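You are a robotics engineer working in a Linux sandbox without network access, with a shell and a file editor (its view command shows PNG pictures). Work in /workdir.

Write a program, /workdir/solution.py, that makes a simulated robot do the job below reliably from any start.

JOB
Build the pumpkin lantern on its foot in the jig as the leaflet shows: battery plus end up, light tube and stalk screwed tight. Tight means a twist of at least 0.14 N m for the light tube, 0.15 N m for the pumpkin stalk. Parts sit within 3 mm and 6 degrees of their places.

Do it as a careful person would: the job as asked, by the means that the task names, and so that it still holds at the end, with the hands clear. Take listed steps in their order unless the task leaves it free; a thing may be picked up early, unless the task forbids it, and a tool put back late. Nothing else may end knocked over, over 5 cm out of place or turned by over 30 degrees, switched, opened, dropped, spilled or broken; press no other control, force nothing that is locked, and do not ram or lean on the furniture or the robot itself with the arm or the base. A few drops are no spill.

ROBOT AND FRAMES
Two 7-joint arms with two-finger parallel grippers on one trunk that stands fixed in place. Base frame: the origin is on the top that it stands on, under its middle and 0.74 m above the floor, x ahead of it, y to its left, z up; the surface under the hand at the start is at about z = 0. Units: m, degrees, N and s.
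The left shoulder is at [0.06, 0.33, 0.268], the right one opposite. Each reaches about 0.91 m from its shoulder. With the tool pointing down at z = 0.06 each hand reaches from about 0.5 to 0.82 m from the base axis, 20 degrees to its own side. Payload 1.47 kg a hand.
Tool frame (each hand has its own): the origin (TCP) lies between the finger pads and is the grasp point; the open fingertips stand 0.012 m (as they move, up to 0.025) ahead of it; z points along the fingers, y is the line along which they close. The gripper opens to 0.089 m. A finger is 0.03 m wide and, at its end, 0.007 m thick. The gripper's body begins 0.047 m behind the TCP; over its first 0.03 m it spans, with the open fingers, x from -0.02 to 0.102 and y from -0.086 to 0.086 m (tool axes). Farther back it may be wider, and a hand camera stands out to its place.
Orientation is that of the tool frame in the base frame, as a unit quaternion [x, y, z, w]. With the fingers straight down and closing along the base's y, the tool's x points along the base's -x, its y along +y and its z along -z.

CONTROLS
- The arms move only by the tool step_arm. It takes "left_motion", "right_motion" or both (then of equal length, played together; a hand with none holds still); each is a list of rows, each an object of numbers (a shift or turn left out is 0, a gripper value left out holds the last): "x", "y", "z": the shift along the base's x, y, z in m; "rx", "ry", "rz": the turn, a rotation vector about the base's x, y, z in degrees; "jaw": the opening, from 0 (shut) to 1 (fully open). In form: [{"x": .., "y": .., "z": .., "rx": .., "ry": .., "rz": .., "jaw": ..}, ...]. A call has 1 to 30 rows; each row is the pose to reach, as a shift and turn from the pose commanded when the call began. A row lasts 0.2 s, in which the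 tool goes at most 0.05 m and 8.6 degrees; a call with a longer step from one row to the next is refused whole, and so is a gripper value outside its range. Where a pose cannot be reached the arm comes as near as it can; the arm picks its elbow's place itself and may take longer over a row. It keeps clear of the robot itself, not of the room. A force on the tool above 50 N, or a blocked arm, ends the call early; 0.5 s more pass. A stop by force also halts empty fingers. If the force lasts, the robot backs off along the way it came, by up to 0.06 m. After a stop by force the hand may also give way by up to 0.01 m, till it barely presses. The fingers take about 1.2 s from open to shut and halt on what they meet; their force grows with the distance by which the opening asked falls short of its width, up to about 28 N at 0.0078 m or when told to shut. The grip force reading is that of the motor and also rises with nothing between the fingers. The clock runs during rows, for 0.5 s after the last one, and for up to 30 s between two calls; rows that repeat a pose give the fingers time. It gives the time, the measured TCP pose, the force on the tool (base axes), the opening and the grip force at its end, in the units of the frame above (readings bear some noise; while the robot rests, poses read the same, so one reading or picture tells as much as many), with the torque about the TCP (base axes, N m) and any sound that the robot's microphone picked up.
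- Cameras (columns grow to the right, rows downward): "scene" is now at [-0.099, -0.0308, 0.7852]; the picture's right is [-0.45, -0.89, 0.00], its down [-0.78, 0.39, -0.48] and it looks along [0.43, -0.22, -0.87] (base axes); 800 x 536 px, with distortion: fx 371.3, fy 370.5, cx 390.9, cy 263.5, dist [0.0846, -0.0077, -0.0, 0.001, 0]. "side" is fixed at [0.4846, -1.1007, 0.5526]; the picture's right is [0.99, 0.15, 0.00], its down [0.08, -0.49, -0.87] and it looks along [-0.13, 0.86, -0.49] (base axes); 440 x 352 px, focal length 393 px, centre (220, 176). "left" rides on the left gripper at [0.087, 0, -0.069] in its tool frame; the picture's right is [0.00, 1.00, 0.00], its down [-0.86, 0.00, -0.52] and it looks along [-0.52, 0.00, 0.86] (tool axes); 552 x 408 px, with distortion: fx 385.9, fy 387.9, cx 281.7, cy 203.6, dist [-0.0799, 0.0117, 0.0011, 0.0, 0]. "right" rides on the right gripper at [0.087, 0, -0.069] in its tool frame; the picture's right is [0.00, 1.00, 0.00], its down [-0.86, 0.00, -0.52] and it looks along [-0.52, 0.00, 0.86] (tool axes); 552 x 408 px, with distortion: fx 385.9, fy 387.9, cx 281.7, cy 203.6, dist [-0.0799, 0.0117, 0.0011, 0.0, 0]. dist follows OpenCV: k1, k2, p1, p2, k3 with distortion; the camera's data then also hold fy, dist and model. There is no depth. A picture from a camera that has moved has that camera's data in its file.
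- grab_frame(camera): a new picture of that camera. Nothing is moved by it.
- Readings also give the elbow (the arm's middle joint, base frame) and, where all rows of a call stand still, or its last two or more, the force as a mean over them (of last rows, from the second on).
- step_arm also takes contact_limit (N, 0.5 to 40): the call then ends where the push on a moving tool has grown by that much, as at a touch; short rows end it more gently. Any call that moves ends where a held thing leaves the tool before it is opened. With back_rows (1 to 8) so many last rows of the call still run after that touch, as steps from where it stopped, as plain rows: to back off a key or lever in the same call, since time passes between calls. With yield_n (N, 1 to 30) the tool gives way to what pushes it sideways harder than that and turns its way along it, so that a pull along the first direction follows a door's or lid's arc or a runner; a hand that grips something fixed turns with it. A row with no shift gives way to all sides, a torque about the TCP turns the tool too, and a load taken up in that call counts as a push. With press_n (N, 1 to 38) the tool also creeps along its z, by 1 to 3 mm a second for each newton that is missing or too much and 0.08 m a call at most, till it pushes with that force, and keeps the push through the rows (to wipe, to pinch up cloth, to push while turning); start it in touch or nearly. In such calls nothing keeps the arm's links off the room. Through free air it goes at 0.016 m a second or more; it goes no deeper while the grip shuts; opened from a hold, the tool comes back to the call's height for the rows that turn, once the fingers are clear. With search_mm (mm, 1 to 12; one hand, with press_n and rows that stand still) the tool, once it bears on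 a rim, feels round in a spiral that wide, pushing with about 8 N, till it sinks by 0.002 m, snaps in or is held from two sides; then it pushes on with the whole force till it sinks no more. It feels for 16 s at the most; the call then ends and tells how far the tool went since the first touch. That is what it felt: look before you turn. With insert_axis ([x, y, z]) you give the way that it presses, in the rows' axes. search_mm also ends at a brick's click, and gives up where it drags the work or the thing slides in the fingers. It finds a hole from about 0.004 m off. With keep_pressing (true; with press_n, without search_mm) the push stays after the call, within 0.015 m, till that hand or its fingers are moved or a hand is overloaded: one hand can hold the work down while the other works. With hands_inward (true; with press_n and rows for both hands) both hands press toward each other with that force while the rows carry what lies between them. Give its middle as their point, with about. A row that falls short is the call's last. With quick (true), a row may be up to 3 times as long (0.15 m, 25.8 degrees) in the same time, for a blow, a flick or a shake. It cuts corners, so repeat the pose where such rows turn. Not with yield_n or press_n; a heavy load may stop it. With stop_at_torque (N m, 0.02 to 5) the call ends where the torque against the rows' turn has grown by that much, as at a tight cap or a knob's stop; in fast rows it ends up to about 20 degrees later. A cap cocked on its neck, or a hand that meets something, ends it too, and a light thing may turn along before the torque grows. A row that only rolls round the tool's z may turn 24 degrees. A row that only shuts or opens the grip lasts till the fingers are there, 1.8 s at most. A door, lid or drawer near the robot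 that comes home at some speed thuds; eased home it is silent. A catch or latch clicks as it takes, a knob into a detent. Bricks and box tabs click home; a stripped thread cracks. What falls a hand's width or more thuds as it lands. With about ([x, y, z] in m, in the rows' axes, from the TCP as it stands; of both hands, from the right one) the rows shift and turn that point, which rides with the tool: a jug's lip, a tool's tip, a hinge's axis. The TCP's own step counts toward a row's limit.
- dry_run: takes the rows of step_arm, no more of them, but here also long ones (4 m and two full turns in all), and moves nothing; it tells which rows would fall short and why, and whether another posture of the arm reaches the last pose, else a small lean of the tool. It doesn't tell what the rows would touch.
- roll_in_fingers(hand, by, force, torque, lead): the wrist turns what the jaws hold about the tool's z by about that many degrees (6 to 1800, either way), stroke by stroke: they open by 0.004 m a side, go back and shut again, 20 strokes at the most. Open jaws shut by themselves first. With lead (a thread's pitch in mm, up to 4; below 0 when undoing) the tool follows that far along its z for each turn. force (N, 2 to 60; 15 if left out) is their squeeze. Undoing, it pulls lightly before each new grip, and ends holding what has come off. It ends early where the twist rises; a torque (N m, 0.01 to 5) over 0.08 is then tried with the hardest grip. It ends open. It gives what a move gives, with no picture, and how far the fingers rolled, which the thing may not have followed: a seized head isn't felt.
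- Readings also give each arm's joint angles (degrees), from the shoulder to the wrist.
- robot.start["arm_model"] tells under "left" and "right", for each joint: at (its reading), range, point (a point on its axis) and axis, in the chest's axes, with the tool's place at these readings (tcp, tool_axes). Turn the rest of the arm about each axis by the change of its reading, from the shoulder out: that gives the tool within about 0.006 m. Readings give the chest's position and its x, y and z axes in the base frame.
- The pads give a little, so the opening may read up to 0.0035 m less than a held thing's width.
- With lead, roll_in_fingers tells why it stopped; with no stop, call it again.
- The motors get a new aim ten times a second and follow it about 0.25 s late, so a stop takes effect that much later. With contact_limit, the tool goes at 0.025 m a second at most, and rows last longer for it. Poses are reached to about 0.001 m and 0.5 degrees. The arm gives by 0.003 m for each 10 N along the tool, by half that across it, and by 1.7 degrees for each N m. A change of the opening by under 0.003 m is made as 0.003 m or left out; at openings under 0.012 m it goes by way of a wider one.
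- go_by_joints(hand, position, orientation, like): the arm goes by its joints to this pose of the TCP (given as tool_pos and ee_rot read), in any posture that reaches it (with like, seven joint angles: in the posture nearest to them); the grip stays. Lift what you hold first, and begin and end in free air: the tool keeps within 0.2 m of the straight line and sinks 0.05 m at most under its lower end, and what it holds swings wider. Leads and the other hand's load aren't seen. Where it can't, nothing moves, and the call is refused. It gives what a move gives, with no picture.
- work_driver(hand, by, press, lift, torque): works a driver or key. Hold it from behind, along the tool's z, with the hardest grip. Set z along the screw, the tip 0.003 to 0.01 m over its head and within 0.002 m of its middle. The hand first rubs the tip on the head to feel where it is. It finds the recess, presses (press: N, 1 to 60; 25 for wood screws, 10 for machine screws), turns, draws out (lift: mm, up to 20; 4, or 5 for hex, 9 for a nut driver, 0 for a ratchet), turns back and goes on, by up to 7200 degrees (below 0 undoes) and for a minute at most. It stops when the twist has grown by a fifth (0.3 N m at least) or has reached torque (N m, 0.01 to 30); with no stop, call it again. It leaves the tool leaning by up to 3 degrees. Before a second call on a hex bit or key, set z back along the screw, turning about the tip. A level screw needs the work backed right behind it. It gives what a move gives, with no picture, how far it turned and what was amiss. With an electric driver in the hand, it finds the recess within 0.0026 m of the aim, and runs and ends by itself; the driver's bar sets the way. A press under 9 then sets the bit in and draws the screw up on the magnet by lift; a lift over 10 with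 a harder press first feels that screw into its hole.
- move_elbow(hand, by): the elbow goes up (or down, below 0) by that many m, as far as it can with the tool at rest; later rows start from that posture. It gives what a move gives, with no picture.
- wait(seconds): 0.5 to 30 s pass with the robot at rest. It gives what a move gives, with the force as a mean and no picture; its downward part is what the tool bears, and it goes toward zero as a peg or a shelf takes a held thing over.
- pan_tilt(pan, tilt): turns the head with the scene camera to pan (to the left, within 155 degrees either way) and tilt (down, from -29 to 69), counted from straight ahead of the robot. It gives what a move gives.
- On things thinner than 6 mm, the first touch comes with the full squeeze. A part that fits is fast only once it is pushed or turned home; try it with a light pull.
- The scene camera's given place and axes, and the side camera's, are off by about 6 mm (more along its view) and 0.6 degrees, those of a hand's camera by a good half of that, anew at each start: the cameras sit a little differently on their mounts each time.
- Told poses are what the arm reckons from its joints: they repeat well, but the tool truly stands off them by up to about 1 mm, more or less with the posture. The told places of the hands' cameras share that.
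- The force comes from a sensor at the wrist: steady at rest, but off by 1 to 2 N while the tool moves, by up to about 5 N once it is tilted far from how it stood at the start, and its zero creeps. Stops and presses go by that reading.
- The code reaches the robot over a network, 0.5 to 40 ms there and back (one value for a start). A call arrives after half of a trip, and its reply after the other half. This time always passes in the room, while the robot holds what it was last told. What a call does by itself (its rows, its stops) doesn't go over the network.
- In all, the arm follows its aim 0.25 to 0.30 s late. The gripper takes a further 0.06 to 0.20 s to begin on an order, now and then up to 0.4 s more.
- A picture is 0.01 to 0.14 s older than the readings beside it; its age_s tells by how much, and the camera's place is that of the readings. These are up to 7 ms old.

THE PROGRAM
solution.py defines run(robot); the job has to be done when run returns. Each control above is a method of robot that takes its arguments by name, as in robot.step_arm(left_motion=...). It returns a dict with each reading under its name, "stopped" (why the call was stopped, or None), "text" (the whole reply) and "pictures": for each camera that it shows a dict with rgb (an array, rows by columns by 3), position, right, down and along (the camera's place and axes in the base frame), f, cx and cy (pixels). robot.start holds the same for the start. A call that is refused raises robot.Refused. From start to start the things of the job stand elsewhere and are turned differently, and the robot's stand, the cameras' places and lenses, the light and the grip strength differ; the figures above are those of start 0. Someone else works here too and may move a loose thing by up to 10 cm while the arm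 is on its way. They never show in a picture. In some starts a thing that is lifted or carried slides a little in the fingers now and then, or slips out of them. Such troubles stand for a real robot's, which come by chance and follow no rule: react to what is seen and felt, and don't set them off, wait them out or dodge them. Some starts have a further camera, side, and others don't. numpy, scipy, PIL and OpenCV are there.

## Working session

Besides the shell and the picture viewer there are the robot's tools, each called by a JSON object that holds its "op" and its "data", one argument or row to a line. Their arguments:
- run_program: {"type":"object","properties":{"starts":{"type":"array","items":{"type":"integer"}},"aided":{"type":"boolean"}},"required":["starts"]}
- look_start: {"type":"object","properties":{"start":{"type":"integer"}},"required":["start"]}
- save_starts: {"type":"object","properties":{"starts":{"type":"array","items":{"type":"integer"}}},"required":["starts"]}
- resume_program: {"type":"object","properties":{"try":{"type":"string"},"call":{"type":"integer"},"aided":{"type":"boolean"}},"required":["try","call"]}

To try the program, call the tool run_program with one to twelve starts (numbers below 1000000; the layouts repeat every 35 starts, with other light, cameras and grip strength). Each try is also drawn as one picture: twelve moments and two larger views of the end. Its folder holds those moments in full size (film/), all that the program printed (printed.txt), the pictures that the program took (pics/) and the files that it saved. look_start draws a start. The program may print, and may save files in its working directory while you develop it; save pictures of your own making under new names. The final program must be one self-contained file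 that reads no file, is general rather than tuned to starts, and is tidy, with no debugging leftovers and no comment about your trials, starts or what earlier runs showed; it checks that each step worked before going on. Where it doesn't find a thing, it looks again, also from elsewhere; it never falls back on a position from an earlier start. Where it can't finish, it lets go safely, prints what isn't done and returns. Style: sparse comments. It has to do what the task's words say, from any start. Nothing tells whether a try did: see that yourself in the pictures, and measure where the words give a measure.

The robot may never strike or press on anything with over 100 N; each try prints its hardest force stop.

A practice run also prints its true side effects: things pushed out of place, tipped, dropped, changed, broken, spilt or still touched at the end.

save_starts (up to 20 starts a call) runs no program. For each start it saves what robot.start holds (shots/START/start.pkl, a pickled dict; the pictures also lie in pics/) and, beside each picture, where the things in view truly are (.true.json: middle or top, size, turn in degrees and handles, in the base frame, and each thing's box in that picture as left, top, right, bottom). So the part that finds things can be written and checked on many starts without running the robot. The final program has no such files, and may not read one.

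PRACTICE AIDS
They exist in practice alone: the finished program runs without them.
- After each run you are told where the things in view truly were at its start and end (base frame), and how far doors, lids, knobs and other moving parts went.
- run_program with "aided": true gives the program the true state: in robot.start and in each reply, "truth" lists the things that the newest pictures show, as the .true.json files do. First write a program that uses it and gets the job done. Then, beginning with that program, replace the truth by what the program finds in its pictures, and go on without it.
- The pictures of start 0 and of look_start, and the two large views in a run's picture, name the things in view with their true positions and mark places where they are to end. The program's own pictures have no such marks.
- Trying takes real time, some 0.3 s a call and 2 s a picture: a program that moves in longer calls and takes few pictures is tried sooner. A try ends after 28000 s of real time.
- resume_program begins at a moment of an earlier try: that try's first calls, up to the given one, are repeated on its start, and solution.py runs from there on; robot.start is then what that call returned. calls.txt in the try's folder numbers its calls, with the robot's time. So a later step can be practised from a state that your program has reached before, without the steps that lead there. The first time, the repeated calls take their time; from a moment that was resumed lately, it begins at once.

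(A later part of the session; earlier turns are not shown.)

```bash
cd /workdir/dev; cat e_parts.py c_fit.py
```

```text
from d_see import *
#<<<


# ---------------------------------------------------------------- the parts

def lathe(profile, n=24, flutes=0.0):
    a = np.linspace(0, 2 * np.pi, n, endpoint=False)
    ring = np.column_stack([np.cos(a), np.sin(a), 0 * a]) * (1 + flutes * np.cos(7 * a))[:, None]
    return np.array([r * ring + z * EZ for z, r in profile]) / 1000


def lobe_lofts():
    """The origin lies midway between the tabs, z runs along them and x points to the belly."""
    table = np.array([[0, 25.6, 8.2, 9.4, 30.0], [0.35, 23.2, 8.5, 8.8, 28.0], [0.62, 18.5, 7.6, 8.7, 23.9],
                      [0.84, 11.6, 7.6, 6.5, 18.8], [1, 1.1, 4.7, 6.4, 11.6]])
    table = np.vstack([table[:0:-1] * [-1, 1, 1, 1, 1], table])
    u = np.linspace(-1, 1, 19)
    u = (u + np.sin(u * np.pi / 2)) / 2
    middle, outer, inner, half = CubicSpline(table[:, 0], table[:, 1:])(u).T[..., None]
    a = np.linspace(0, 2 * np.pi, 20, endpoint=False)
    x = middle + np.where(np.cos(a) > 0, outer, inner) * np.cos(a)
    body = np.stack([x, half * np.sin(a), 42.6 * u[:, None] + 0 * x], -1)
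    tab = np.array([[[i * (4.0 - cut), j * (6.0 - cut), z] for i, j in ((1, -1), (1, 1), (-1, 1), (-1, -1))]
                    for z, cut in ((42.6, 0), (53.8, 0), (56, 1.5))])
    return [body / 1000, tab / 1000, tab[::-1] * [1, 1, -1] / 1000]


def leaf_lofts():
    side = np.array([[10, 3.1], [12.5, 8], [16.2, 12.3], [22.5, 15.8], [28.7, 16.2], [35, 13.8], [43.3, 8.1], [51.7, 0.2]])
    rim = np.vstack([side * [1, -1], side[::-1]])
    return [lathe([(0, 11), (8, 11)]), np.array([np.column_stack([rim, np.full(len(rim), z)]) for z in (0, 2)]) / 1000]


class Kind:
    """Shape and colours of a part. Paint lists (up to this z, colour); downs are its ways of resting."""

    def __init__(self, name, lofts, paint, mark, tint, downs, symmetry, count=1, least=0.45):
        self.name, self.shape, self.paint, self.symmetry, self.count = name, Shape(lofts), paint, symmetry, count
        self.mark, self.tint, self.least = mark, np.array(tint, np.float32), least
        self.points, self.normals = self.shape.surface(0.004)
        self.hull = self.points[spread(self.points, 0.013)]
        self.centre = self.points.mean(0)
        self.radius = np.linalg.norm(self.points - self.centre, axis=1).max()
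        self.probes = spread(self.points, self.radius / 7)
        self.rests = []
        for down in downs:
            R = axes(-np.array(down, float), EY).T
            self.rests.append(frame(-(R @ self.centre) * [1, 1, 0] - (self.shape.vertices @ R[2]).min() * EZ, R))

    def outline(self, pic, T):
        """The outer contour and the near side of the line between two colours."""
        points, normal = self.shape.outline(pic, T)
        if len(self.paint) > 1:
            z = next(top for top, name in self.paint if name)
            out = np.array([heading(a) for a in range(0, 360, 10)])
            out = out[out @ unit(apply(inv(T), pic.pose[:3, 3]) - z * EZ) > 0.25]
            ring = out * self.shape.vertices[0, 0] + z * EZ
            if len(ring):
                px, across = edge_normals(pic, T, ring, np.cross(EZ, out))
                across *= np.sign(((pic.project(apply(T, ring + 1e-3 * EZ)) - px) * across).sum(1))[:, None]
                points, normal = np.vstack([points, ring[pic.inside(px, 4)]]), np.vstack([normal, across[pic.inside(px, 4)]])
        return points, normal

    def colours(self, points):
        """For each colour, which of these points have it."""
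        band = np.searchsorted([top for top, _ in self.paint], points[:, 2])
        return [(name, band == k) for k, (_, name) in enumerate(self.paint) if name]


BATTERY = Kind("battery", [lathe([(0, 7), (33.5, 7), (48.8, 7), (48.9, 2.7), (50.5, 2.7)])],
               [(0.0005, None), (0.0335, "blue"), (0.0475, "gold"), (1, None)], ("blue", 0.002), (0.7, 0, -0.7), [-EZ, EX, EZ], 0, least=0.35)
TUBE = Kind("light tube", [lathe([(0, 16.5), (16, 16.5), (16.1, 16), (97.5, 16), (99.5, 14), (99.6, 3.9), (133, 3.9)])],
            [(0.016, "black"), (0.1, "cream"), (1, None)], ("cream", 0.008), (0, 0, 0), [EX, -EZ], 0)
LOBE = Kind("lobe", lobe_lofts(), [(1, "orange")], ("orange", 0.008), (1, -1.3, 0), [(1, 0, 0.19), (-0.6, 0.8, 0), -EX], 360, 6)
CROWN = Kind("crown", [lathe([(0, 43.6), (8, 43.6), (14.4, 38.6), (14.5, 13), (24.4, 13)], 40)],
             [(1, "green")], ("green", 0.012), (-0.6, 1.2, -0.6), [-EZ, (0.36, 0, 1)], 0)
LEAF = Kind("leaf", leaf_lofts(), [(1, "lime")], ("lime", 0.005), (0, 1, -1.3), [-EZ, EZ], 360)
STALK = Kind("stalk", [lathe([(0, 13.5), (3, 13.5), (8, 12.2), (16, 11.25), (24, 11), (32, 11.4)], 28, 0.065)],
             [(1, "brown")], ("brown", 0.006), (1, 0, -1), [-EZ, (1, 0, 0.07), EZ], 360 / 7, least=0.6)
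KINDS = (LOBE, CROWN, LEAF, TUBE, STALK, BATTERY)


class Thing:
    """A part at a pose, which is in the tool frame while a hand holds it."""

    def __init__(self, kind, pose, quality=0.0):
        self.kind, self.pose, self.quality = kind, pose, quality
        self.shown, self.placed, self.grasp = 0.0, False, None
        self.misses, self.tried = 0, []

    def centre(self):
        return apply(self.pose, self.kind.centre)


def soft(pic, name):
    if ("soft", name) not in pic.cache:
        pic.cache["soft", name] = cv2.GaussianBlur(colour(pic, name), (0, 0), 1.0)
    return pic.cache["soft", name]


def contrast(pic, kind):
    """The picture with one more channel in which this kind stands out."""
    if kind not in pic.cache:
        f = light(pic)
        pic.cache[kind] = np.dstack([f ** 0.6, 3 * (f @ kind.tint) / (f.sum(2) + 0.25)])
    return pic.cache[kind]


def agreement(kind, pics, poses):
    """For many poses: the share of the near side that is in view, and the share of that in the right colour."""
    poses = np.asarray(poses)
    points, normals = kind.points[kind.probes], kind.normals[kind.probes]
    right, seen, near = np.zeros((3, len(poses)))
    for pic in pics:
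        T = (inv(pic.pose) @ poses).transpose(0, 2, 1)
        local = points @ T[:, :3, :3] + T[:, 3:, :3]
        px = pic.lens(local)
        facing = np.clip(-3 * ((normals @ T[:, :3, :3]) * unit(local)).sum(2), 0, 1)
        clear = pic.inside(px) & (sample(pic.depth, px) > np.linalg.norm(local, axis=2)) & (local[..., 2] > 0.02)
        for name, which in kind.colours(points):
            weight = facing[:, which] / np.sqrt(which.sum())
            right += (weight * clear[:, which] * sample(soft(pic, name), px[:, which])).sum(1)
            seen += (weight * clear[:, which]).sum(1)
            near += weight.sum(1)
    return seen / (near + 1e-6), right / (seen + 1e-6)


def likeness(kind, pics, poses):
    seen, right = agreement(kind, pics, poses)
    return seen * right + 0.6 * (1 - seen)


def moved(T, about, d):
    """The pose after a small motion d that is given in the frame about."""
    return about @ twist(d) @ inv(about) @ T


def shaken(kind, pics, T, about, sigma, rng, rounds=4):
    """The pose near T whose colours agree best, by a narrowing random search."""
    mean, sigma = np.zeros(6), np.asarray(sigma, float)
    width = sigma
    for _ in range(rounds):
        d = mean + rng.normal(size=(250, 6)) * width
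        steps = np.tile(np.eye(4), (len(d), 1, 1))
        steps[:, :3, :3], steps[:, :3, 3] = Rotation.from_rotvec(d[:, 3:]).as_matrix(), d[:, :3]
        score = likeness(kind, pics, about @ steps @ inv(about) @ T) - 0.003 * ((d / sigma) ** 2).sum(1)
        best = d[np.argsort(-score)[:20]]
        mean, width = best.mean(0), best.std(0) + 0.05 * sigma
    return moved(T, about, mean)


def fit(kind, pics, T, about, sigma, reaches=(8, 5, 3, 2, 1.5)):
    """Lays the outline on the pictures' edges; sigma is the freedom in the frame about. Gives a Thing.

    The pose is that of the first picture's hand; the other hand may see it a little shifted."""
    total, start, sigma = np.zeros(9), T, np.r_[sigma, [0.001] * 3]

    def poses(d):
        pose = moved(start, about, d[:6])
        return {pic: pose if pic.hand == pics[0].hand else shifted(pose, d[6:]) for pic in pics}

    for reach in reaches:
        seen, count = [], 0
        for pic, T in poses(total).items():
            points, normal = kind.outline(pic, T)
            if not len(points):
                continue
            px = pic.project(apply(T, points))
            clear = sample(pic.depth, px + normal) > np.linalg.norm(apply(T, points) - pic.pose[:3, 3], axis=1) + 0.002
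            offset, strength = find_edges(contrast(pic, kind), px, normal, reach)
            good = strength > 0.04
            for name, which in kind.colours(points):
                if len(kind.paint) == 1:
                    rough, fall = find_edges(soft(pic, name), px[which], normal[which], reach + 1.5)
                    good[which] &= fall > 0.15
                    offset[which] = rough if reach > 3 else offset[which]
            count += clear.sum()
            seen.append((pic, *[v[good & clear] for v in (points, normal, px + offset[:, None] * normal)]))
        if sum(len(s[1]) for s in seen) < 8:
            return Thing(kind, start)

        def residuals(x):
            pose = poses(total + x)
            return np.concatenate([((pic.project(apply(pose[pic], points)) - at) * normal).sum(1) for pic, points, normal, at in seen])

        x, left = solve(residuals, sigma, total, max(0.4, reach / 3))
        total = total + x
    T = moved(start, about, total[:6])
    shown, right = agreement(kind, pics, [T])
    thing = Thing(kind, T, np.exp(-(left / 1.2) ** 2).sum() / count * min(1, right[0] / 0.8))
    thing.shown = shown[0]
    return thing


def freedom(kind, T, views):
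    """How far a resting part may differ from the pose T, in the base's axes."""
    spin = 0.3 if kind.symmetry or abs(T[2, 2]) < 0.9 else 1e-4
    lean = (0.12 if views > 1 else 0.03) if kind is LOBE else 0.01 if abs(T[2, 2]) < 0.9 else 0.002
    return np.array([0.01, 0.01, 0.008 if views > 1 else 0.002, lean, lean, spin])


def refit(kind, pics, T, **options):
    return fit(kind, pics, T, frame(apply(T, kind.centre)), freedom(kind, T, len(pics)), **options)


def locate(kind, pics, pixel, rng):
    """The resting pose that best explains the patch at this pixel of the first picture."""
    ticks = np.linspace(-0.45, 0.45, 5) * kind.radius
    shifts = np.stack(np.meshgrid(ticks, ticks, [0]), -1).reshape(-1, 3)
    guesses = []
    for order, rest in enumerate(kind.rests):
        period = kind.symmetry if abs(rest[2, 2]) > 0.99 else 360
        for lift in (0, 0.018) if len(pics) > 1 or kind is LOBE else (0,):
            spot = pics[0].on_plane([pixel], apply(rest, kind.centre)[2] + lift)[0]
            poses = np.array([[flat(*spot[:2], yaw, lift) @ rest] * len(shifts) for yaw in np.arange(0, period + 0.1, 15)])
            poses[..., :3, 3] += shifts
            poses = poses.reshape(-1, 4, 4)
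            odds = (0.04 * order + 3 * lift) * (3 if len(pics) == 1 else 1)
            score = likeness(kind, pics, poses) - odds / 3
            best = poses[score.argmax()]
            guesses.append((score.max(), odds, best))
            long = 0 if kind is LEAF else 2
            opposed = poses[:, :3, long] @ best[:3, long] < -0.7
            if opposed.any():
                guesses.append((score[opposed].max(), odds, poses[opposed][score[opposed].argmax()]))
    guesses.sort(key=lambda g: -g[0])
    found = [(-1, Thing(kind, guesses[0][2]))]
    for score, odds, T in guesses[:6]:
        if score > max(0.5, guesses[0][0] - 0.15) and found[-1][0] < 0.88:
            about, sigma = frame(apply(T, kind.centre)), freedom(kind, T, len(pics))
            T = shaken(kind, pics, T, about, np.minimum(sigma, [kind.radius / 8] * 3 + [0.12] * 3), rng, 3)
            thing = refit(kind, pics, T)
            found.append((thing.quality - odds, thing))
    return max(found, key=lambda f: f[0])[1]
from b_arm import *
#<<<


# ---------------------------------------------------------------- fitting models to pictures

class Shape:
    """A solid made of lofts; each loft is a stack of convex rings (stations, points, 3)."""

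    def __init__(self, lofts):
        self.vertices = np.vstack([loft.reshape(-1, 3) for loft in lofts])
        self.slices, faces, first = [], [], 0
        for loft in lofts:
            n, m = loft.shape[:2]
            index = first + np.arange(n * m).reshape(n, m)
            self.slices += [index[i:i + 2].ravel() for i in range(n - 1)]
            after = np.roll(index, -1, 1)
            faces += list(np.stack([index[:-1], after[:-1], after[1:], index[1:]], -1).reshape(-1, 4))
            faces += [index[0, ::-1], index[-1]]
            first += n * m
        self.normals = unit([np.cross(self.vertices[f], self.vertices[np.roll(f, -1)]).sum(0) for f in faces])
        sides = {}
        for k, f in enumerate(faces):
            for a, b in zip(f, np.roll(f, -1)):
                sides.setdefault((min(a, b), max(a, b)), []).append(k)
        self.edges, self.sides = np.array(list(sides)), np.array(list(sides.values()))
        self.faces = faces

    def surface(self, step):
        """Points about a step apart on the surface, with their normals."""
        points, normals = [], []
        for face, normal in zip(self.faces, self.normals):
            corners = self.vertices[face]
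            n = int(np.ptp(corners, axis=0).max() / step) + 1
            u, v = (g.reshape(-1, 1, 1) for g in np.meshgrid(*[(np.arange(n) + 0.5) / n] * 2))
            rim = corners + u * (np.roll(corners, -1, 0) - corners)
            points.append((rim + v ** 2 * (corners.mean(0) - rim)).reshape(-1, 3))
            normals.append(np.tile(normal, (len(points[-1]), 1)))
        points, normals = np.vstack(points), np.vstack(normals)
        keep = spread(points, step)
        return points[keep], normals[keep]

    def mask(self, pic, T, scale=1):
        local = apply(inv(pic.pose) @ T, self.vertices)
        out = np.zeros(pic.size[::-1] * scale, np.uint8)
        if local[:, 2].min() > 0.01:
            px = np.round(((pic.lens(local) + 0.5) * scale - 0.5) * 16).astype(np.int32)
            for s in self.slices:
                cv2.fillConvexPoly(out, cv2.convexHull(px[s]), 1, shift=4)
        return out

    def outline(self, pic, T, step=0.002):
        """Points on the outer contour in the shape's frame, and their outward normals in the picture."""
        eye = apply(inv(T), pic.pose[:3, 3])
        a, b = self.vertices[self.edges].transpose(1, 0, 2)
        facing = np.einsum("esk,ek->es", self.normals[self.sides], eye - (a + b) / 2) > 0
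        rim = np.flatnonzero(facing[:, 0] != facing[:, 1])
        count = np.maximum(1, np.round(np.linalg.norm(b - a, axis=1)[rim] / step)).astype(int)
        share = ((np.arange(count.sum()) - np.repeat(count.cumsum() - count, count) + 0.5) / np.repeat(count, count))[:, None]
        rim = np.repeat(rim, count)
        points = a[rim] + share * (b - a)[rim]
        px, normal = edge_normals(pic, T, points, (b - a)[rim])
        mask = self.mask(pic, T, 2)
        ahead, behind = (sample(mask, (px + s * 1.2 * normal) * 2 + 0.5) > 0 for s in (1, -1))
        normal[ahead] *= -1
        keep = (ahead != behind) & pic.inside(px, 4)
        return points[keep], normal[keep]


def spread(points, step):
    """Indices of points that lie at least a step apart, the outermost first."""
    tree, free, keep = cKDTree(points), np.ones(len(points), bool), []
    for i in np.argsort(-np.linalg.norm(points - points.mean(0), axis=1)):
        if free[i]:
            keep.append(i)
            free[tree.query_ball_point(points[i], step)] = False
    return keep


def edge_normals(pic, T, points, along):
    px = pic.project(apply(T, points))
    tangent = unit(pic.project(apply(T, points + 1e-4 * unit(along))) - px)
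    return px, tangent[:, ::-1] * [1, -1]


def sample(image, px):
    px = np.asarray(px, np.float32)
    flat = px.reshape(len(px), -1, 2)
    out = cv2.remap(image, flat[..., 0], flat[..., 1], cv2.INTER_LINEAR, borderMode=cv2.BORDER_REPLICATE)
    return out.reshape(px.shape[:-1] + image.shape[2:])


def find_edges(image, px, normal, reach):
    """Offsets along the normals to the strongest edge, and its strength.

    In a plain image only a falling edge counts; in a colour image any change does."""
    t = np.arange(-reach - 1, reach + 1.01, 0.5)
    side = normal[:, None, ::-1] * [1, -1]
    line = px[:, None] + t[:, None] * normal[:, None]
    profile = sum(sample(image, line + s * side) for s in (-0.7, 0, 0.7)) / 3
    change = profile[:, :-2] - profile[:, 2:]
    change = np.linalg.norm(change, axis=2) if change.ndim == 3 else change
    t = t[1:-1]
    peak = (change[:, 1:-1] >= change[:, :-2]) & (change[:, 1:-1] >= change[:, 2:])
    best = np.argmax(peak * change[:, 1:-1] * (1 - 0.5 * (t[1:-1] / reach) ** 2), 1) + 1
    row = np.arange(len(px))
    left, mid, right = (change[row, best + k] for k in (-1, 0, 1))
    fine = np.clip(0.5 * (left - right) / np.minimum(left - 2 * mid + right, -1e-6), -0.5, 0.5)
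    return t[best] + 0.5 * fine, mid * peak[row, best - 1]


def solve(residuals, sigma, offset, scale, rounds=4):
    """Robust Gauss-Newton on pixel residuals, with a prior that pulls offset + x to zero."""
    x, sigma = np.zeros(len(sigma)), np.asarray(sigma, float)
    r = residuals(x)
    J = np.column_stack([(residuals(d) - r) / 1e-5 for d in np.eye(len(x)) * 1e-5])
    for _ in range(rounds):
        e = r + J @ x
        w = 1 / (1 + (e / scale) ** 2) ** 2 / scale ** 2 / 4
        H = J.T @ (J * w[:, None]) + np.diag(sigma ** -2)
        x = x - np.linalg.solve(H, J.T @ (w * e) + (offset + x) / sigma ** 2)
    return x, r + J @ x
```

```bash
cd /workdir/dev; cat d_see.py off.py world.py t_plan.py ed.py
```

```text
from c_fit import *
#<<<


# ---------------------------------------------------------------- colours

def pixel_grid(pic, step):
    return np.stack(np.meshgrid(*[np.arange(step // 2, n, step) for n in pic.size]), -1).reshape(-1, 2)


def table_tone(pic):
    """The colour of the bare top in this picture, or None if too little of it shows."""
    grid = pixel_grid(pic, 8)
    c = cv2.blur(pic.rgb, (5, 5))[grid[:, 1], grid[:, 0]] + 1.0
    x, y, _ = pic.on_plane(grid, 0).T
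    grey = ((x > 0) & (x < 0.8) & (abs(y) < 0.6) & (c.min(1) > 0.72 * c.max(1)) & (c[:, 1] > 50) & (c.max(1) < 215)
            & (pic.hidden[grid[:, 1], grid[:, 0]] == 0))
    return np.median(c[grey] / c[grey, 1:2], 0) * np.median(c[grey, 1]) if grey.sum() > 150 else None


def closed(mask, size):
    return cv2.morphologyEx(mask.astype(np.uint8), cv2.MORPH_CLOSE, cv2.getStructuringElement(cv2.MORPH_ELLIPSE, (size, size)))


def colour(pic, name):
    """The mask of one colour class, after balancing white on the top."""
    if "hsv" not in pic.cache:
        smooth = (cv2.GaussianBlur(pic.rgb.astype(np.float32), (0, 0), 0.8) + 1) / pic.tone.astype(np.float32)
        pic.cache["hsv"] = cv2.split(cv2.cvtColor(smooth, cv2.COLOR_RGB2HSV))
    if name not in pic.cache:
        h, s, v = pic.cache["hsv"]
        rules = {
            "orange": lambda: (h > 6) & (h < 29) & ((s > 0.64) & (v > 0.5) | (s > 0.45) & (v > 1.25)),
            "brown": lambda: (h > 12) & (h < 30.5) & (s > np.where(v < 0.45, 0.19, 0.3)) & (s < 0.68) & (v < 1.15),
            "wood": lambda: (h > 30.5) & (h < 44) & (s > 0.27) & (s < 0.62) & (v > 0.75),
            "lime": lambda: (h > 68) & (h < 99) & (s > 0.38),
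            "green": lambda: (h > 99) & (h < 140) & (s > 0.22),
            "cream": lambda: (s < 0.25) & (v > 1.36) | (v > 0.48) & (s > 0.065) & (s < 0.33) & (h > 22) & (h < 65),
            "blue": lambda: closed((h > 205) & (h < 255) & (s > 0.2) & (v > 0.22), 9),
            "gold": lambda: closed((h > 26) & (h < 52) & (s > 0.3), 7),
            "black": lambda: (s < 0.3) & (v < 0.68)}
        pic.cache[name] = rules[name]().astype(np.float32)
    return pic.cache[name]


def light(pic):
    """The picture in linear light, where a blurred edge stays in its place."""
    if "light" not in pic.cache:
        pic.cache["light"] = (((pic.rgb + 1.0) / pic.tone) ** 2.2).astype(np.float32)
    return pic.cache["light"]


def hull_mask(pic, points):
    local = apply(inv(pic.pose), points)
    ahead = local[:, 2] > 0.35 * np.linalg.norm(local, axis=1)
    mask = np.zeros(pic.size[::-1], np.uint8)
    if ahead.sum() > 2:
        cv2.fillConvexPoly(mask, cv2.convexHull(np.round(pic.lens(local[ahead])).astype(np.int32)), 1)
    return mask


def grown(mask, size):
    return cv2.dilate(mask, np.ones((size, size), np.uint8))


def block(pic, points, mask=None):
    """Enters the hull of these points, or a mask of them, in the picture's depth."""
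    where = grown(hull_mask(pic, points) if mask is None else mask, 7) > 0
    pic.depth[where] = np.minimum(pic.depth[where], np.linalg.norm(points - pic.pose[:3, 3], axis=1).min())


def block_boxes(pic, T, boxes):
    eye = apply(inv(T), pic.pose[:3, 3])
    for lo, hi in boxes:
        y, x = np.nonzero(hull_mask(pic, apply(T, box_points(lo, hi, 0.015)))[::2, ::2])
        if len(x):
            rays = pic.rays(np.column_stack([2 * x, 2 * y])) @ T[:3, :3] + 1e-9
            depth = np.full(pic.depth.shape, FAR, np.float32)
            depth[2 * y, 2 * x] = np.minimum((lo - eye) / rays, (hi - eye) / rays).max(1)
            pic.depth = np.minimum(pic.depth, cv2.erode(depth, np.ones((5, 5), np.uint8)))


# ---------------------------------------------------------------- leaflet and foot

BOARD = np.array([[-0.21, -0.096, 0.002], [0.21, -0.096, 0.002], [0.21, 0.056, 0.264], [-0.21, 0.056, 0.264]])
FOOT_TOP, FOOT_FLAT, SLOT_RADIUS = 0.018, 0.046, 0.031
# Edges of a fully open finger as its own camera sees them, in the tool frame.
FINGER_EDGES = np.array([[[10, 44.5, 11.8], [-10, 44.5, 11.8]], [[-15.05, 44.5, 6], [-15.05, 44.5, -8]],
                         [[15.3, 51.66, 8.5], [15.3, 51.66, -2]], [[15.3, 46.8, 10.9], [15.3, 50, 10.9]]]) / 1000
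MOUNT_PLAY = np.repeat([0.004, 0.006], 3)


def flat(x, y, yaw, z=0.0):
    return frame((x, y, z), turn(EZ, yaw))


def along_edges(corners, n):
    """Points along a closed polygon, and the direction of the edge at each."""
    step = np.roll(corners, -1, 0) - corners
    share = (np.arange(n)[:, None, None] + 0.5) / n
    return (corners + share * step).reshape(-1, 3), np.tile(unit(step), (n, 1))


def leaflet_points():
    share = np.linspace(0, 1, 24)[:, None, None]
    front = np.linspace(BOARD[0], BOARD[1], 32) + share * (BOARD[3] - BOARD[0])
    back = np.linspace(BOARD[3], BOARD[2], 16) + share[::2] * [0, 0.04, -0.264]
    return np.vstack([front.reshape(-1, 3), back.reshape(-1, 3), box_points([-0.21, -0.096, 0], [0.21, 0.096, 0], 0.02)])


def find_leaflet(pic, near=None):
    """The pose of the leaflet, whose rim is brighter than what lies round it, and that contrast."""
    bright = np.log(cv2.GaussianBlur((pic.rgb / pic.tone).min(2).astype(np.float32), (0, 0), 1.2) + 0.05)
    bright[pic.hidden > 0] = np.nan
    bright = cv2.copyMakeBorder(bright[1:-1, 1:-1], 1, 1, 1, 1, cv2.BORDER_CONSTANT, value=np.nan)
    rim, along = along_edges(BOARD, 12)
    inward = np.cross(unit(np.cross(BOARD[1] - BOARD[0], BOARD[3] - BOARD[0])), along)
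    best, span = (np.array([0.55, 0, -90.0]), [0.36, 0.52, 66]) if near is None else (near, [0.12, 0.12, 18])
    for step, spin in ((0.02, 6), (0.006, 2), (0.002, 0.5)):
        xy = np.stack(np.meshgrid(*[c + np.arange(-s, s + 1e-6, step) for c, s in zip(best[:2], span)], [0]), -1)
        xy, found = xy.reshape(-1, 1, 3), []
        for yaw in best[2] + np.arange(-span[2], span[2] + 1e-6, spin):
            a, b = (sample(bright, pic.project(xy + (rim + s * (0.7 * step + 0.003) * inward) @ turn(EZ, yaw).T))
                    for s in (1, -1))
            score = np.nansum(np.clip(a - np.maximum(b, 0.05), -0.1, 0.25), 1) / len(rim)
            found.append((score.max(), *xy[score.argmax(), 0, :2], yaw))
        contrast, *best = max(found)
        span = [1.5 * step, 1.5 * step, 1.5 * spin]
    return np.array(best), contrast


def top_view(pic, image, centre, reach, step, z):
    ticks = np.arange(-reach, reach + step / 2, step)
    points = np.stack(np.meshgrid(centre[0] + ticks, centre[1] + ticks, [z]), -1)[:, :, 0]
    px = pic.project(points)
    return sample(image * (pic.hidden == 0), px) * pic.inside(px), points


def find_foot(pic, centre, reach):
    """A first pose of the foot, a dark disc within six wooden blocks, and how well it matches."""
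    step = 0.002
    dark, points = top_view(pic, colour(pic, "black"), centre, reach + 0.07, step, 0.016)
    wood = top_view(pic, colour(pic, "wood"), centre, reach + 0.07, step, 0.016)[0]
    x, y = np.meshgrid(*[np.arange(-35, 36) * step] * 2)
    disc = (np.hypot(x, y) < 0.044).astype(np.float32)
    dark = cv2.filter2D(dark, -1, disc / disc.sum())
    found = []
    for yaw in np.arange(0, 60, 3.0):
        a = np.radians(wrap(np.degrees(np.arctan2(y, x)) - yaw, 60))
        blocks = ((abs(np.hypot(x, y) * np.cos(a) - 0.054) < 0.007) & (abs(np.hypot(x, y) * np.sin(a)) < 0.015))
        score = dark * cv2.filter2D(wood, -1, (blocks / blocks.sum()).astype(np.float32))
        found.append((score.max(), *points.reshape(-1, 3)[score.argmax(), :2], yaw))
    score, *best = max(found)
    return flat(*best), score


def foot_edges(pic, T):
    """Points on the foot's rim and slots, with normals that point from light to dark."""
    corners = np.array([heading(30 + 60 * k) for k in range(6)]) * FOOT_FLAT / np.cos(np.pi / 6) + FOOT_TOP * EZ
    points, along = along_edges(corners, 14)
    inward = np.cross(EZ, along)
    sheer = (inward * unit(apply(inv(T), pic.pose[:3, 3]) - points)).sum(1) > -0.01
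    parts = [(points[sheer], along[sheer])]
    slot = np.array([[1, -1, 0], [1, 1, 0], [-1, 1, 0], [-1, -1, 0]]) * [0.0043, 0.0063, 0] + [SLOT_RADIUS, 0, FOOT_TOP]
    parts += [along_edges(slot @ turn(EZ, 60 * k).T, 3) for k in range(6)]
    points, along = (np.vstack(p) for p in zip(*parts))
    px, normal = edge_normals(pic, T, points, along)
    normal *= np.sign(((pic.project(apply(T, points + 1e-3 * np.cross(EZ, along))) - px) * normal).sum(1))[:, None]
    keep = pic.inside(px, 6) & (sample(pic.hidden, px) == 0)
    return points[keep], px[keep], normal[keep]


def fit_fingers(pics):
    """A first correction of the camera's mount, and the fingers' outline as (points, normals, pixels)."""
    pic, image = pics[0], np.max([light(p)[..., 1] for p in pics], 0)
    a, b = np.vstack([FINGER_EDGES, FINGER_EDGES * [1, -1, 1]]).transpose(1, 0, 2)
    points, along = np.linspace(a, b, 40).reshape(-1, 3), np.tile(b - a, (40, 1))
    px, normal = edge_normals(pic, pic.tool, points, along)
    middle = np.sign(points[:, 1:2]) * [0, 0.047, 0] + [0.003, 0, -0.003]
    normal *= np.sign(((pic.project(apply(pic.tool, middle)) - px) * normal).sum(1))[:, None]
    local, ticks = apply(inv(pic.told) @ pic.tool, points), np.arange(-0.012, 0.012, 0.0007)
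    bright, found = np.log(cv2.GaussianBlur(image, (0, 0), 1) + 0.03), []
    for z in np.arange(-0.018, 0.019, 0.002):
        shifts = np.stack(np.meshgrid(ticks, ticks, [z]), -1).reshape(-1, 1, 3)
        px = pic.lens(local[::3] - shifts)
        score = np.clip(sample(bright, px - 2 * normal[::3]) - sample(bright, px + 2 * normal[::3]), -0.3, 0.8).mean(1)
        found.append((score.max(), *shifts[score.argmax(), 0]))
    d = np.r_[max(found)[1:], 0, 0, 0]
    for reach in (4, 2, 1.5):
        px = pic.lens(apply(inv(twist(d)), local))
        at = px + find_edges(image ** 0.7, px, normal, reach)[0][:, None] * normal
        d = d + solve(lambda x: ((pic.lens(apply(inv(twist(d + x)), local)) - at) * normal).sum(1), MOUNT_PLAY, d, reach / 3)[0]
    return twist(d), (points, normal, at)


def fit_foot(pics, T, calibrate=False):
    """Refines the foot's pose and, if asked, finds the correction of the camera's mount. Also gives the share that fits."""
    mount, fingers = fit_fingers(pics) if calibrate else (inv(pics[0].told) @ pics[0].pose, None)
    sigma = np.r_[0.02, 0.02, 2e-4, 1e-3, 1e-3, 0.1, MOUNT_PLAY * (1 if calibrate else 1e-5)]
    for reach in (12, 10, 8) * calibrate + (6, 4, 2.5, 1.5, 1.5):
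        seen = []
        for pic in pics:
            pic.pose = pic.told @ mount
            points, px, normal = foot_edges(pic, T)
            if len(points):
                offset, strength = find_edges(light(pic)[..., 1] ** 0.7, px, normal, reach)
                seen.append((pic, *[v[strength > 0.012] for v in (points, normal, px + offset[:, None] * normal)]))
        count = sum(len(s[1]) for s in seen)
        if count < 20:
            return T, mount, 0.0

        def residuals(x):
            marks = [(T @ twist(x[:6]), *s) for s in seen] + ([(pics[0].tool, pics[0], *fingers)] if calibrate else [])
            return np.concatenate([((pic.lens(apply(inv(pic.pose @ twist(x[6:])) @ pose, points)) - at) * normal).sum(1)
                                   for pose, pic, points, normal, at in marks])

        lean = rotvec(turn(EZ, -bearing(T[:3, 0])) @ T[:3, :3])
        drift = np.r_[mount[:3, 3], rotvec(mount[:3, :3])] * calibrate
        x, left = solve(residuals, sigma, np.r_[0, 0, T[2, 3], lean[:2], 0, drift], max(0.35, reach / 3))
        T, mount = T @ twist(x[:6]), mount @ twist(x[6:])
    if calibrate: log("fingers", np.median(abs(left[count:])), np.mean(abs(left[count:]) < 0.8))  # DBG
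    return T, mount, np.mean(abs(left[:count]) < 0.8)
import sys; sys.path.insert(0,'/workdir/dev')
import os; os.chdir('/tmp')
import pickle,glob,re
from i_job import *
import a_geom
from mont import mont
OBJ={('k',k.name):k for k in KINDS}; OBJ.update({('g',k.name,i):g for k in KINDS for i,g in enumerate(GRASPS[k])})
def rich(o,seen):
    if isinstance(o,tuple):
        if o[0]=='OBJ': return OBJ.get(o[1])
        if o[0]=='tuple': return tuple(rich(v,seen) for v in o[1])
        if o[1] not in seen:
            c={'Thing':Thing,'Picture':Picture}[o[0]]; x=seen[o[1]]=c.__new__(c); x.__dict__.update(rich(o[2],seen))
            if c is Picture: x.cache={}
        return seen[o[1]]
    if isinstance(o,dict): return {k:rich(v,seen) for k,v in o.items()}
    if isinstance(o,list): return [rich(v,seen) for v in o]
    return o
class R: Refused=KeyError
def offline(run,snap=None):
    fs=sorted(glob.glob(f'/workdir/runs/{run}/snap_*.pkl'))
    f=f'/workdir/runs/{run}/end.pkl' if snap=='end' else fs[0] if snap is None else min(fs,key=lambda f:abs(int(f[-8:-4])-snap))
    d=rich(pickle.load(open(f,'rb')),{})
    r=R(); r.start=dict(d['state']); r.start['pictures']=pickle.load(open('/workdir/shots/0/start.pkl','rb'))['pictures']
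    Job.versus=lambda s,t:''; Job.snapshot=lambda *a:None
    j=Job(r); j.__dict__.update(d); return j
def draw(kind,pic,T,size=330):
    pts,n=kind.outline(pic,T); px=pic.project(apply(T,pts)) if len(pts) else pic.size[None]/2
    w=int(min(np.ptp(px,axis=0).max()/2+22,260)); c=(px.min(0)/2+px.max(0)/2).astype(int)-w; s=size/(2*w)
    im=(255*(pic.rgb/255.)**0.7).astype(np.uint8); cv2.drawContours(im,cv2.findContours(pic.hidden,cv2.RETR_LIST,cv2.CHAIN_APPROX_NONE)[0],-1,(160,0,160))
    im=cv2.warpAffine(im,np.array([[s,0,(0.5-c[0])*s-.5],[0,s,(0.5-c[1])*s-.5]]),(size,size),flags=cv2.INTER_CUBIC)
    for q in (px-c+.5)*s-.5: cv2.circle(im,tuple(np.round(q).astype(int)),0,(0,255,255))
    return im
def fits(j,n=4):
    ims=[];lab=[]
    for tag,t,kind,pics,T,*_ in j.LOG[-n:]:
        for p in pics: ims.append(draw(kind,p,T)); lab.append(f'{tag} {t:.0f} {p.hand}')
    mont(ims,4,labels=lab)
if __name__=='__main__':
    j=offline(sys.argv[1],int(sys.argv[2]) if len(sys.argv)>2 else None); fits(j,int(sys.argv[3]) if len(sys.argv)>3 else 4)
    for t in j.things: print(t.kind.name,t.centre(),f'q{t.quality:.2f} s{t.shown:.2f}',t.placed,t.misses)
import sys; sys.path.insert(0,'/workdir/dev')
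from off import *
from truth import truth
import time
NAME={'battery':BATTERY,'pumpkin lobe':LOBE,'light tube':TUBE,'pumpkin crown':CROWN,'pumpkin leaf':LEAF,'pumpkin stalk':STALK}
if not os.path.exists('/workdir/dev/wood.npy'):
    j=offline('020_start5',788); W=apply(inv(j.foot['left']),j.solids['wood']); np.save('/workdir/dev/wood.npy',W[np.linalg.norm(W,axis=1)<0.36])
WOOD=np.load('/workdir/dev/wood.npy')
def mid(t):
    V=t.kind.shape.vertices; return apply(t.pose,(V.min(0)+V.max(0))/2)
class Sim(Job):
    """Planning only: moves are made by setting the state."""
    def put(self,hand,q):
        T=self.arms[hand].tool(q)[0]; self.state[hand+'_joint angles']=np.degrees(q); self.state[hand+'_tool_pos']=T[:3,3]; self.state[hand+'_ee_rot']=Rotation.from_matrix(T[:3,:3]).as_quat()
    def follow(self,hand,path,goal): self.put(hand,path[-1]); return True
    def snapshot(self,*a): pass
def world(s):
    r=R(); r.start=pickle.load(open(f'/workdir/shots/{s}/start.pkl','rb')); j=Sim(r)
    for t in truth(s):
        c,yaw,tilt=np.array(t['centre']),t['yaw'],t['tilt']
        if 'leaflet' in t['name']: j.set_leaflet((c[0],c[1],yaw))
        elif 'foot' in t['name']:
            foot=flat(c[0],c[1],yaw); j.foot={h:foot for h in HANDS}; j.solids['wood']=apply(foot,WOOD)
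            j.solids["foot"] = apply(foot, np.vstack([lathe([(20, r) for r in range(5, 66, 6)], 60).reshape(-1, 3), lathe([(10, 63), (32, 11)], 60).reshape(-1, 3)]))
        else:
            k=NAME[t['name']]
            Rm=turn(EZ,yaw)@turn(EY,min(tilt,180-tilt)) if k is LOBE else turn(EZ,yaw-90)@turn(EY,90) if tilt==90 else turn(EZ,yaw)
            u=Thing(k,frame(R=Rm),0.9); u.pose=shifted(u.pose,c-mid(u)); u.shown=1; j.things.append(u)
    j.floor=0.075
    for h in HANDS: j.make_room(h,foot[:3,3])
    return j
def seat(j,t):
    foot=j.foot['left']@flat(0,0,0,SITS[t.kind])
    t.pose=foot if t.kind is not LOBE else foot@flat(0,0,60*len(j.placed(LOBE)))@frame(SLOT_RADIUS*EX); t.placed=True
def top(j,c,span=0.25,size=450,extra=()):
    im=np.full((size,size,3),255,np.uint8)
    def dots(P,col):
        for p in P: cv2.circle(im,(int(size/2-(p[1]-c[1])/span*size/2),int(size/2-(p[0]-c[0])/span*size/2)),0,col)
    for n,P in j.solids.items(): dots(P[P[:,2]<0.3],(150,150,150))
    for h in HANDS: cv2.circle(im,(int(size/2-(j.arms[h].shoulder[1]-c[1])/span*size/2),int(size/2-(j.arms[h].shoulder[0]-c[0])/span*size/2)),int(0.066/span*size/2),(0,0,0))
    for t in j.things: dots(apply(t.pose,t.kind.points),{LOBE:(255,120,0),TUBE:(0,0,255)}.get(t.kind,(0,160,0)))
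    for P in extra: dots(P,(255,0,255))
    return im
import inspect as _i, textwrap as _t, b_arm as _b
_src=_t.dedent(_i.getsource(Space.slack)).replace('return np.min(slack, axis=0)','return np.array(slack).T').replace('def slack','def why')
exec(_src,_b.__dict__); Space.why=_b.why
from world import *
for s in map(int,sys.argv[1:]) if len(sys.argv)>1 else range(35):
    j=world(s); t0=time.time(); o=''
    while j.due():
        k=j.due()[0]
        t,p=j.choose(k)
        if not p: t.misses+=1; t,p=j.choose(k)
        if not p: o+=f' NOPLAN {k.name}{t.centre()[:2]}'
        elif t.kind is not k: o+=f' CLEAR {t.kind.name}'; j.things.remove(t); j.things.append(Thing(t.kind,flat(2,2,0),0.9)); seat(j,j.things[-1]); j.things[-1].pose=flat(2,2,0); continue
        else:
            j.make_room(p[0],t.centre()); j.state[p[0]+'_grip_width']=p[2]
            if not j.travel(p[0],*p[3:]): o+=f' NOWAY {k.name}{t.centre()[:2]}'
            if p[1].cost>1.2 or k is not LOBE and k is not TUBE and not p[1].final: o+=f' {k.name}{t.centre()[:2]}{p[0][0]} c{p[1].cost} f{int(p[1].final)}'
        seat(j,t)
    print(s,f'{time.time()-t0:.0f}s',o,flush=True)
def sub(f,old,new,n=1):
    s=open('/workdir/dev/'+f).read()
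    assert s.count(old)>=1,(f,old)
    assert n==0 or s.count(old)==n,(f,old,s.count(old))
    open('/workdir/dev/'+f,'w').write(s.replace(old,new))
def between(f,a,b,new):
    s=open('/workdir/dev/'+f).read()
    i=s.index(a); j=s.index(b,i) if b else len(s)
    open('/workdir/dev/'+f,'w').write(s[:i]+new+s[j:])
```

```bash
cd /workdir; cut -c1-230 runs/021_start7/log.txt | grep -v forces | grep -v "] grip"; ls runs/021_start7; cat runs/021_start7/printed.txt
```

```text
[18] fingers 0.09207483282458229 1.0
[18] cal right 5 0.89 [1.19 2.14 0.02] [ 0.14 -0.29  0.4 ] [302.87 119.5   -0.1 ] 44.826418989487784
[37] fingers 0.0685983432780683 1.0
[37] cal left 5 0.95 [-3.21  0.66 -3.1 ] [ 0.35 -0.07  0.51] [302.89 119.93  -0.06] 44.94961609672752
[66] === add battery 12
[76] pick battery left q0.82 d1.6 a0.0 tilt0 w0.014 True [0.44 0.06 0.02] [15. 15.] | err [-1.32  0.74 -1.02] tilt 0/0
[85] held battery left ['l'] q0.90 s0.95 [ 0.06  0.62 -0.49] [ 0.32 -0.8  -0.03] | err [-0.46  1.22 -1.23] tilt 1/1
[91] down left [-0.23  1.02 -1.02] F [0.  0.4 0.6] M [-0.03 -0.01  0.01] 0.0137 True []
[97] review [('battery', 0.84)]
[97] === add light tube 11
[109] TROUBLE add no way was found to grip the light tube | pick:1634 < fetch:1840 < add:2030
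[109] === add light tube 11
[123] pick lobe left q0.91 d0.4 a0.3 tilt11 w0.012 False [ 0.33 -0.03  0.02] [15. 15.] | err [-0.77 -0.45  0.26] tilt 101/79
[129] stopped step_arm stopped in row 6 (left hand): the held thing left the tool; the commanded pose is now the measured one
[129] TROUBLE add the lobe slipped out of the left hand | call:1007 < line:1148 < withdraw:1525 < pick:1631 < fetch:1840 < add:2030
[129] === add light tube 10
[145] pick light tube right q0.69 d3.4 a1.3 tilt35 w0.032 False [ 0.26 -0.01  0.02] [ 9.33 14.35] | err [-0.45 -1.92  1.32] tilt 90/90
[168] held light tube right ['r', 'l'] q0.83 s0.84 [0.61 0.9  1.56] [-0.08 -0.27 -0.34] | err [-1.17 -1.51  0.02] tilt 90/90
[184] pick light tube right q0.77 d1.4 a0.0 tilt35 w0.032 False [ 0.2  -0.26  0.02] [ 8.73 15.  ] | err [-0.29 -1.04  0.72] tilt 90/90
[202] held light tube right ['r', 'l'] q0.80 s0.86 [0.06 0.68 1.19] [0.15 0.1  0.7 ] | err [-1.35 -1.61 -0.29] tilt 90/90
[218] pick light tube right q0.77 d1.6 a0.2 tilt35 w0.032 False [ 0.21 -0.26  0.02] [ 8.69 15.  ] | err [-0.43 -1.36  0.67] tilt 90/90
[236] held light tube right ['r', 'l'] q0.78 s0.83 [-0.16  0.72  0.93] [ 0.02 -0.4   0.2 ] | err [-0.9  -1.49 -0.09] tilt 90/91
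[252] pick light tube right q0.73 d1.2 a0.4 tilt35 w0.032 False [ 0.2  -0.26  0.02] [ 8.71 15.  ] | err [-1.16 -1.61  0.96] tilt 90/90
[271] held light tube right ['r', 'l'] q0.78 s0.86 [0.61 0.74 1.18] [0.07 0.14 0.12] | err [-0.55 -1.14 -0.6 ] tilt 90/90
[287] pick light tube right q0.78 d0.9 a0.3 tilt35 w0.032 False [ 0.2  -0.26  0.02] [ 8.55 15.  ] | err [-0.38 -1.33  0.66] tilt 90/90
[307] held light tube right ['r', 'l'] q0.84 s0.83 [0.13 0.81 1.04] [ 0.01 -0.18  0.13] | err [-0.86 -1.77 -0.22] tilt 90/90
[315] TROUBLE add the light tube could not be taken in a way that serves | fetch:1848 < add:2030
[315] === add light tube 11
[323] pick light tube right q0.74 d1.2 a0.1 tilt35 w0.032 False [ 0.2  -0.26  0.02] [ 8.69 15.  ] | err [-0.92 -1.4   0.84] tilt 90/90
[342] held light tube right ['r', 'l'] q0.78 s0.81 [0.24 0.49 1.3 ] [ 0.08 -0.05  0.13] | err [-0.51 -1.99  0.14] tilt 90/90
[358] pick light tube right q0.77 d0.4 a0.5 tilt35 w0.032 False [ 0.2  -0.26  0.02] [ 8.18 15.  ] | err [-0.44 -1.38  0.43] tilt 90/90
[380] held light tube right ['r', 'l'] q0.82 s0.83 [-0.34  0.85  0.72] [ 0.06 -0.05  0.14] | err [-1.17 -1.87 -0.3 ] tilt 90/90
[396] pick light tube right q0.78 d1.0 a0.1 tilt35 w0.032 False [ 0.2  -0.26  0.02] [ 8.49 15.  ] | err [-1.15 -0.9   0.59] tilt 90/90
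[415] held light tube right ['r', 'l'] q0.77 s0.83 [0.36 0.75 0.8 ] [ 0.17 -0.41  0.41] | err [-1.01 -1.55 -0.24] tilt 90/90
[431] pick light tube right q0.78 d0.6 a0.2 tilt35 w0.032 False [ 0.2  -0.26  0.02] [ 8.29 15.  ] | err [-0.39 -1.29  0.27] tilt 90/90
[450] held light tube right ['r', 'l'] q0.79 s0.85 [-0.36  0.53  0.45] [-0.15  0.12  0.02] | err [-1.01 -1.3   0.02] tilt 90/91
[454] TROUBLE add the light tube slipped out of the right hand | call:1007 < line:1148 < put_down:1789 < fetch:1846 < add:2030
[455] stopped step_arm stopped in row 3 (right hand): the held thing left the tool; the commanded pose is now the measured one
[455] TROUBLE recover the right hand stopped on its way out: stopped in row 3 (right hand): the held thing left the tool; the commanded pose is now the measured one | withdraw:1527 < recover:2051
[455] === add light tube 10
[473] pick light tube right q0.51 d4.3 a0.2 tilt35 w0.032 False [ 0.2  -0.26  0.02] [11.3 15. ] | err [-20.85  76.25   3.24] tilt 90/90
[479] TROUBLE add the right hand closed to 0 mm, not 32 mm | grip:1568 < pick:1628 < fetch:1840 < add:2030
[481] === add light tube 11
[484] TROUBLE add the light tube is not where it was | pick:1600 < fetch:1840 < add:2030
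[484] === add light tube 11
[492] TROUBLE add no way was found to grip the light tube | pick:1634 < fetch:1840 < add:2030
[492] === add light tube 11
[501] TROUBLE add no way was found to grip the light tube | pick:1634 < fetch:1840 < add:2030
[501] === add light tube 11
[517] TROUBLE add no way was found to grip the light tube | pick:1634 < fetch:1840 < add:2030
[524] cpu 69.247711542 wall 3040.303704738617 523.7485690116882 MB 374
[524] TROUBLE run None | 
calls.txt
end.pkl
film
film.png
log.txt
pics
printed.txt
snap_0109.pkl
snap_0129.pkl
snap_0315.pkl
snap_0454.pkl
snap_0455.pkl
snap_0479.pkl
snap_0484.pkl
snap_0492.pkl
snap_0501.pkl
snap_0517.pkl
solution.py
add: no way was found to grip the light tube
add: the lobe slipped out of the left hand
add: the light tube could not be taken in a way that serves
add: the light tube slipped out of the right hand
recover: the right hand stopped on its way out: stopped in row 3 (right hand): the held thing left the tool; the commanded pose is now the measured one
add: the right hand closed to 0 mm, not 32 mm
add: the light tube is not where it was
add: no way was found to grip the light tube
add: no way was found to grip the light tube
add: no way was found to grip the light tube
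Not done: the light tube is not on; the lobe is not on; the crown is not on; the leaf is not on; the stalk is not on
```

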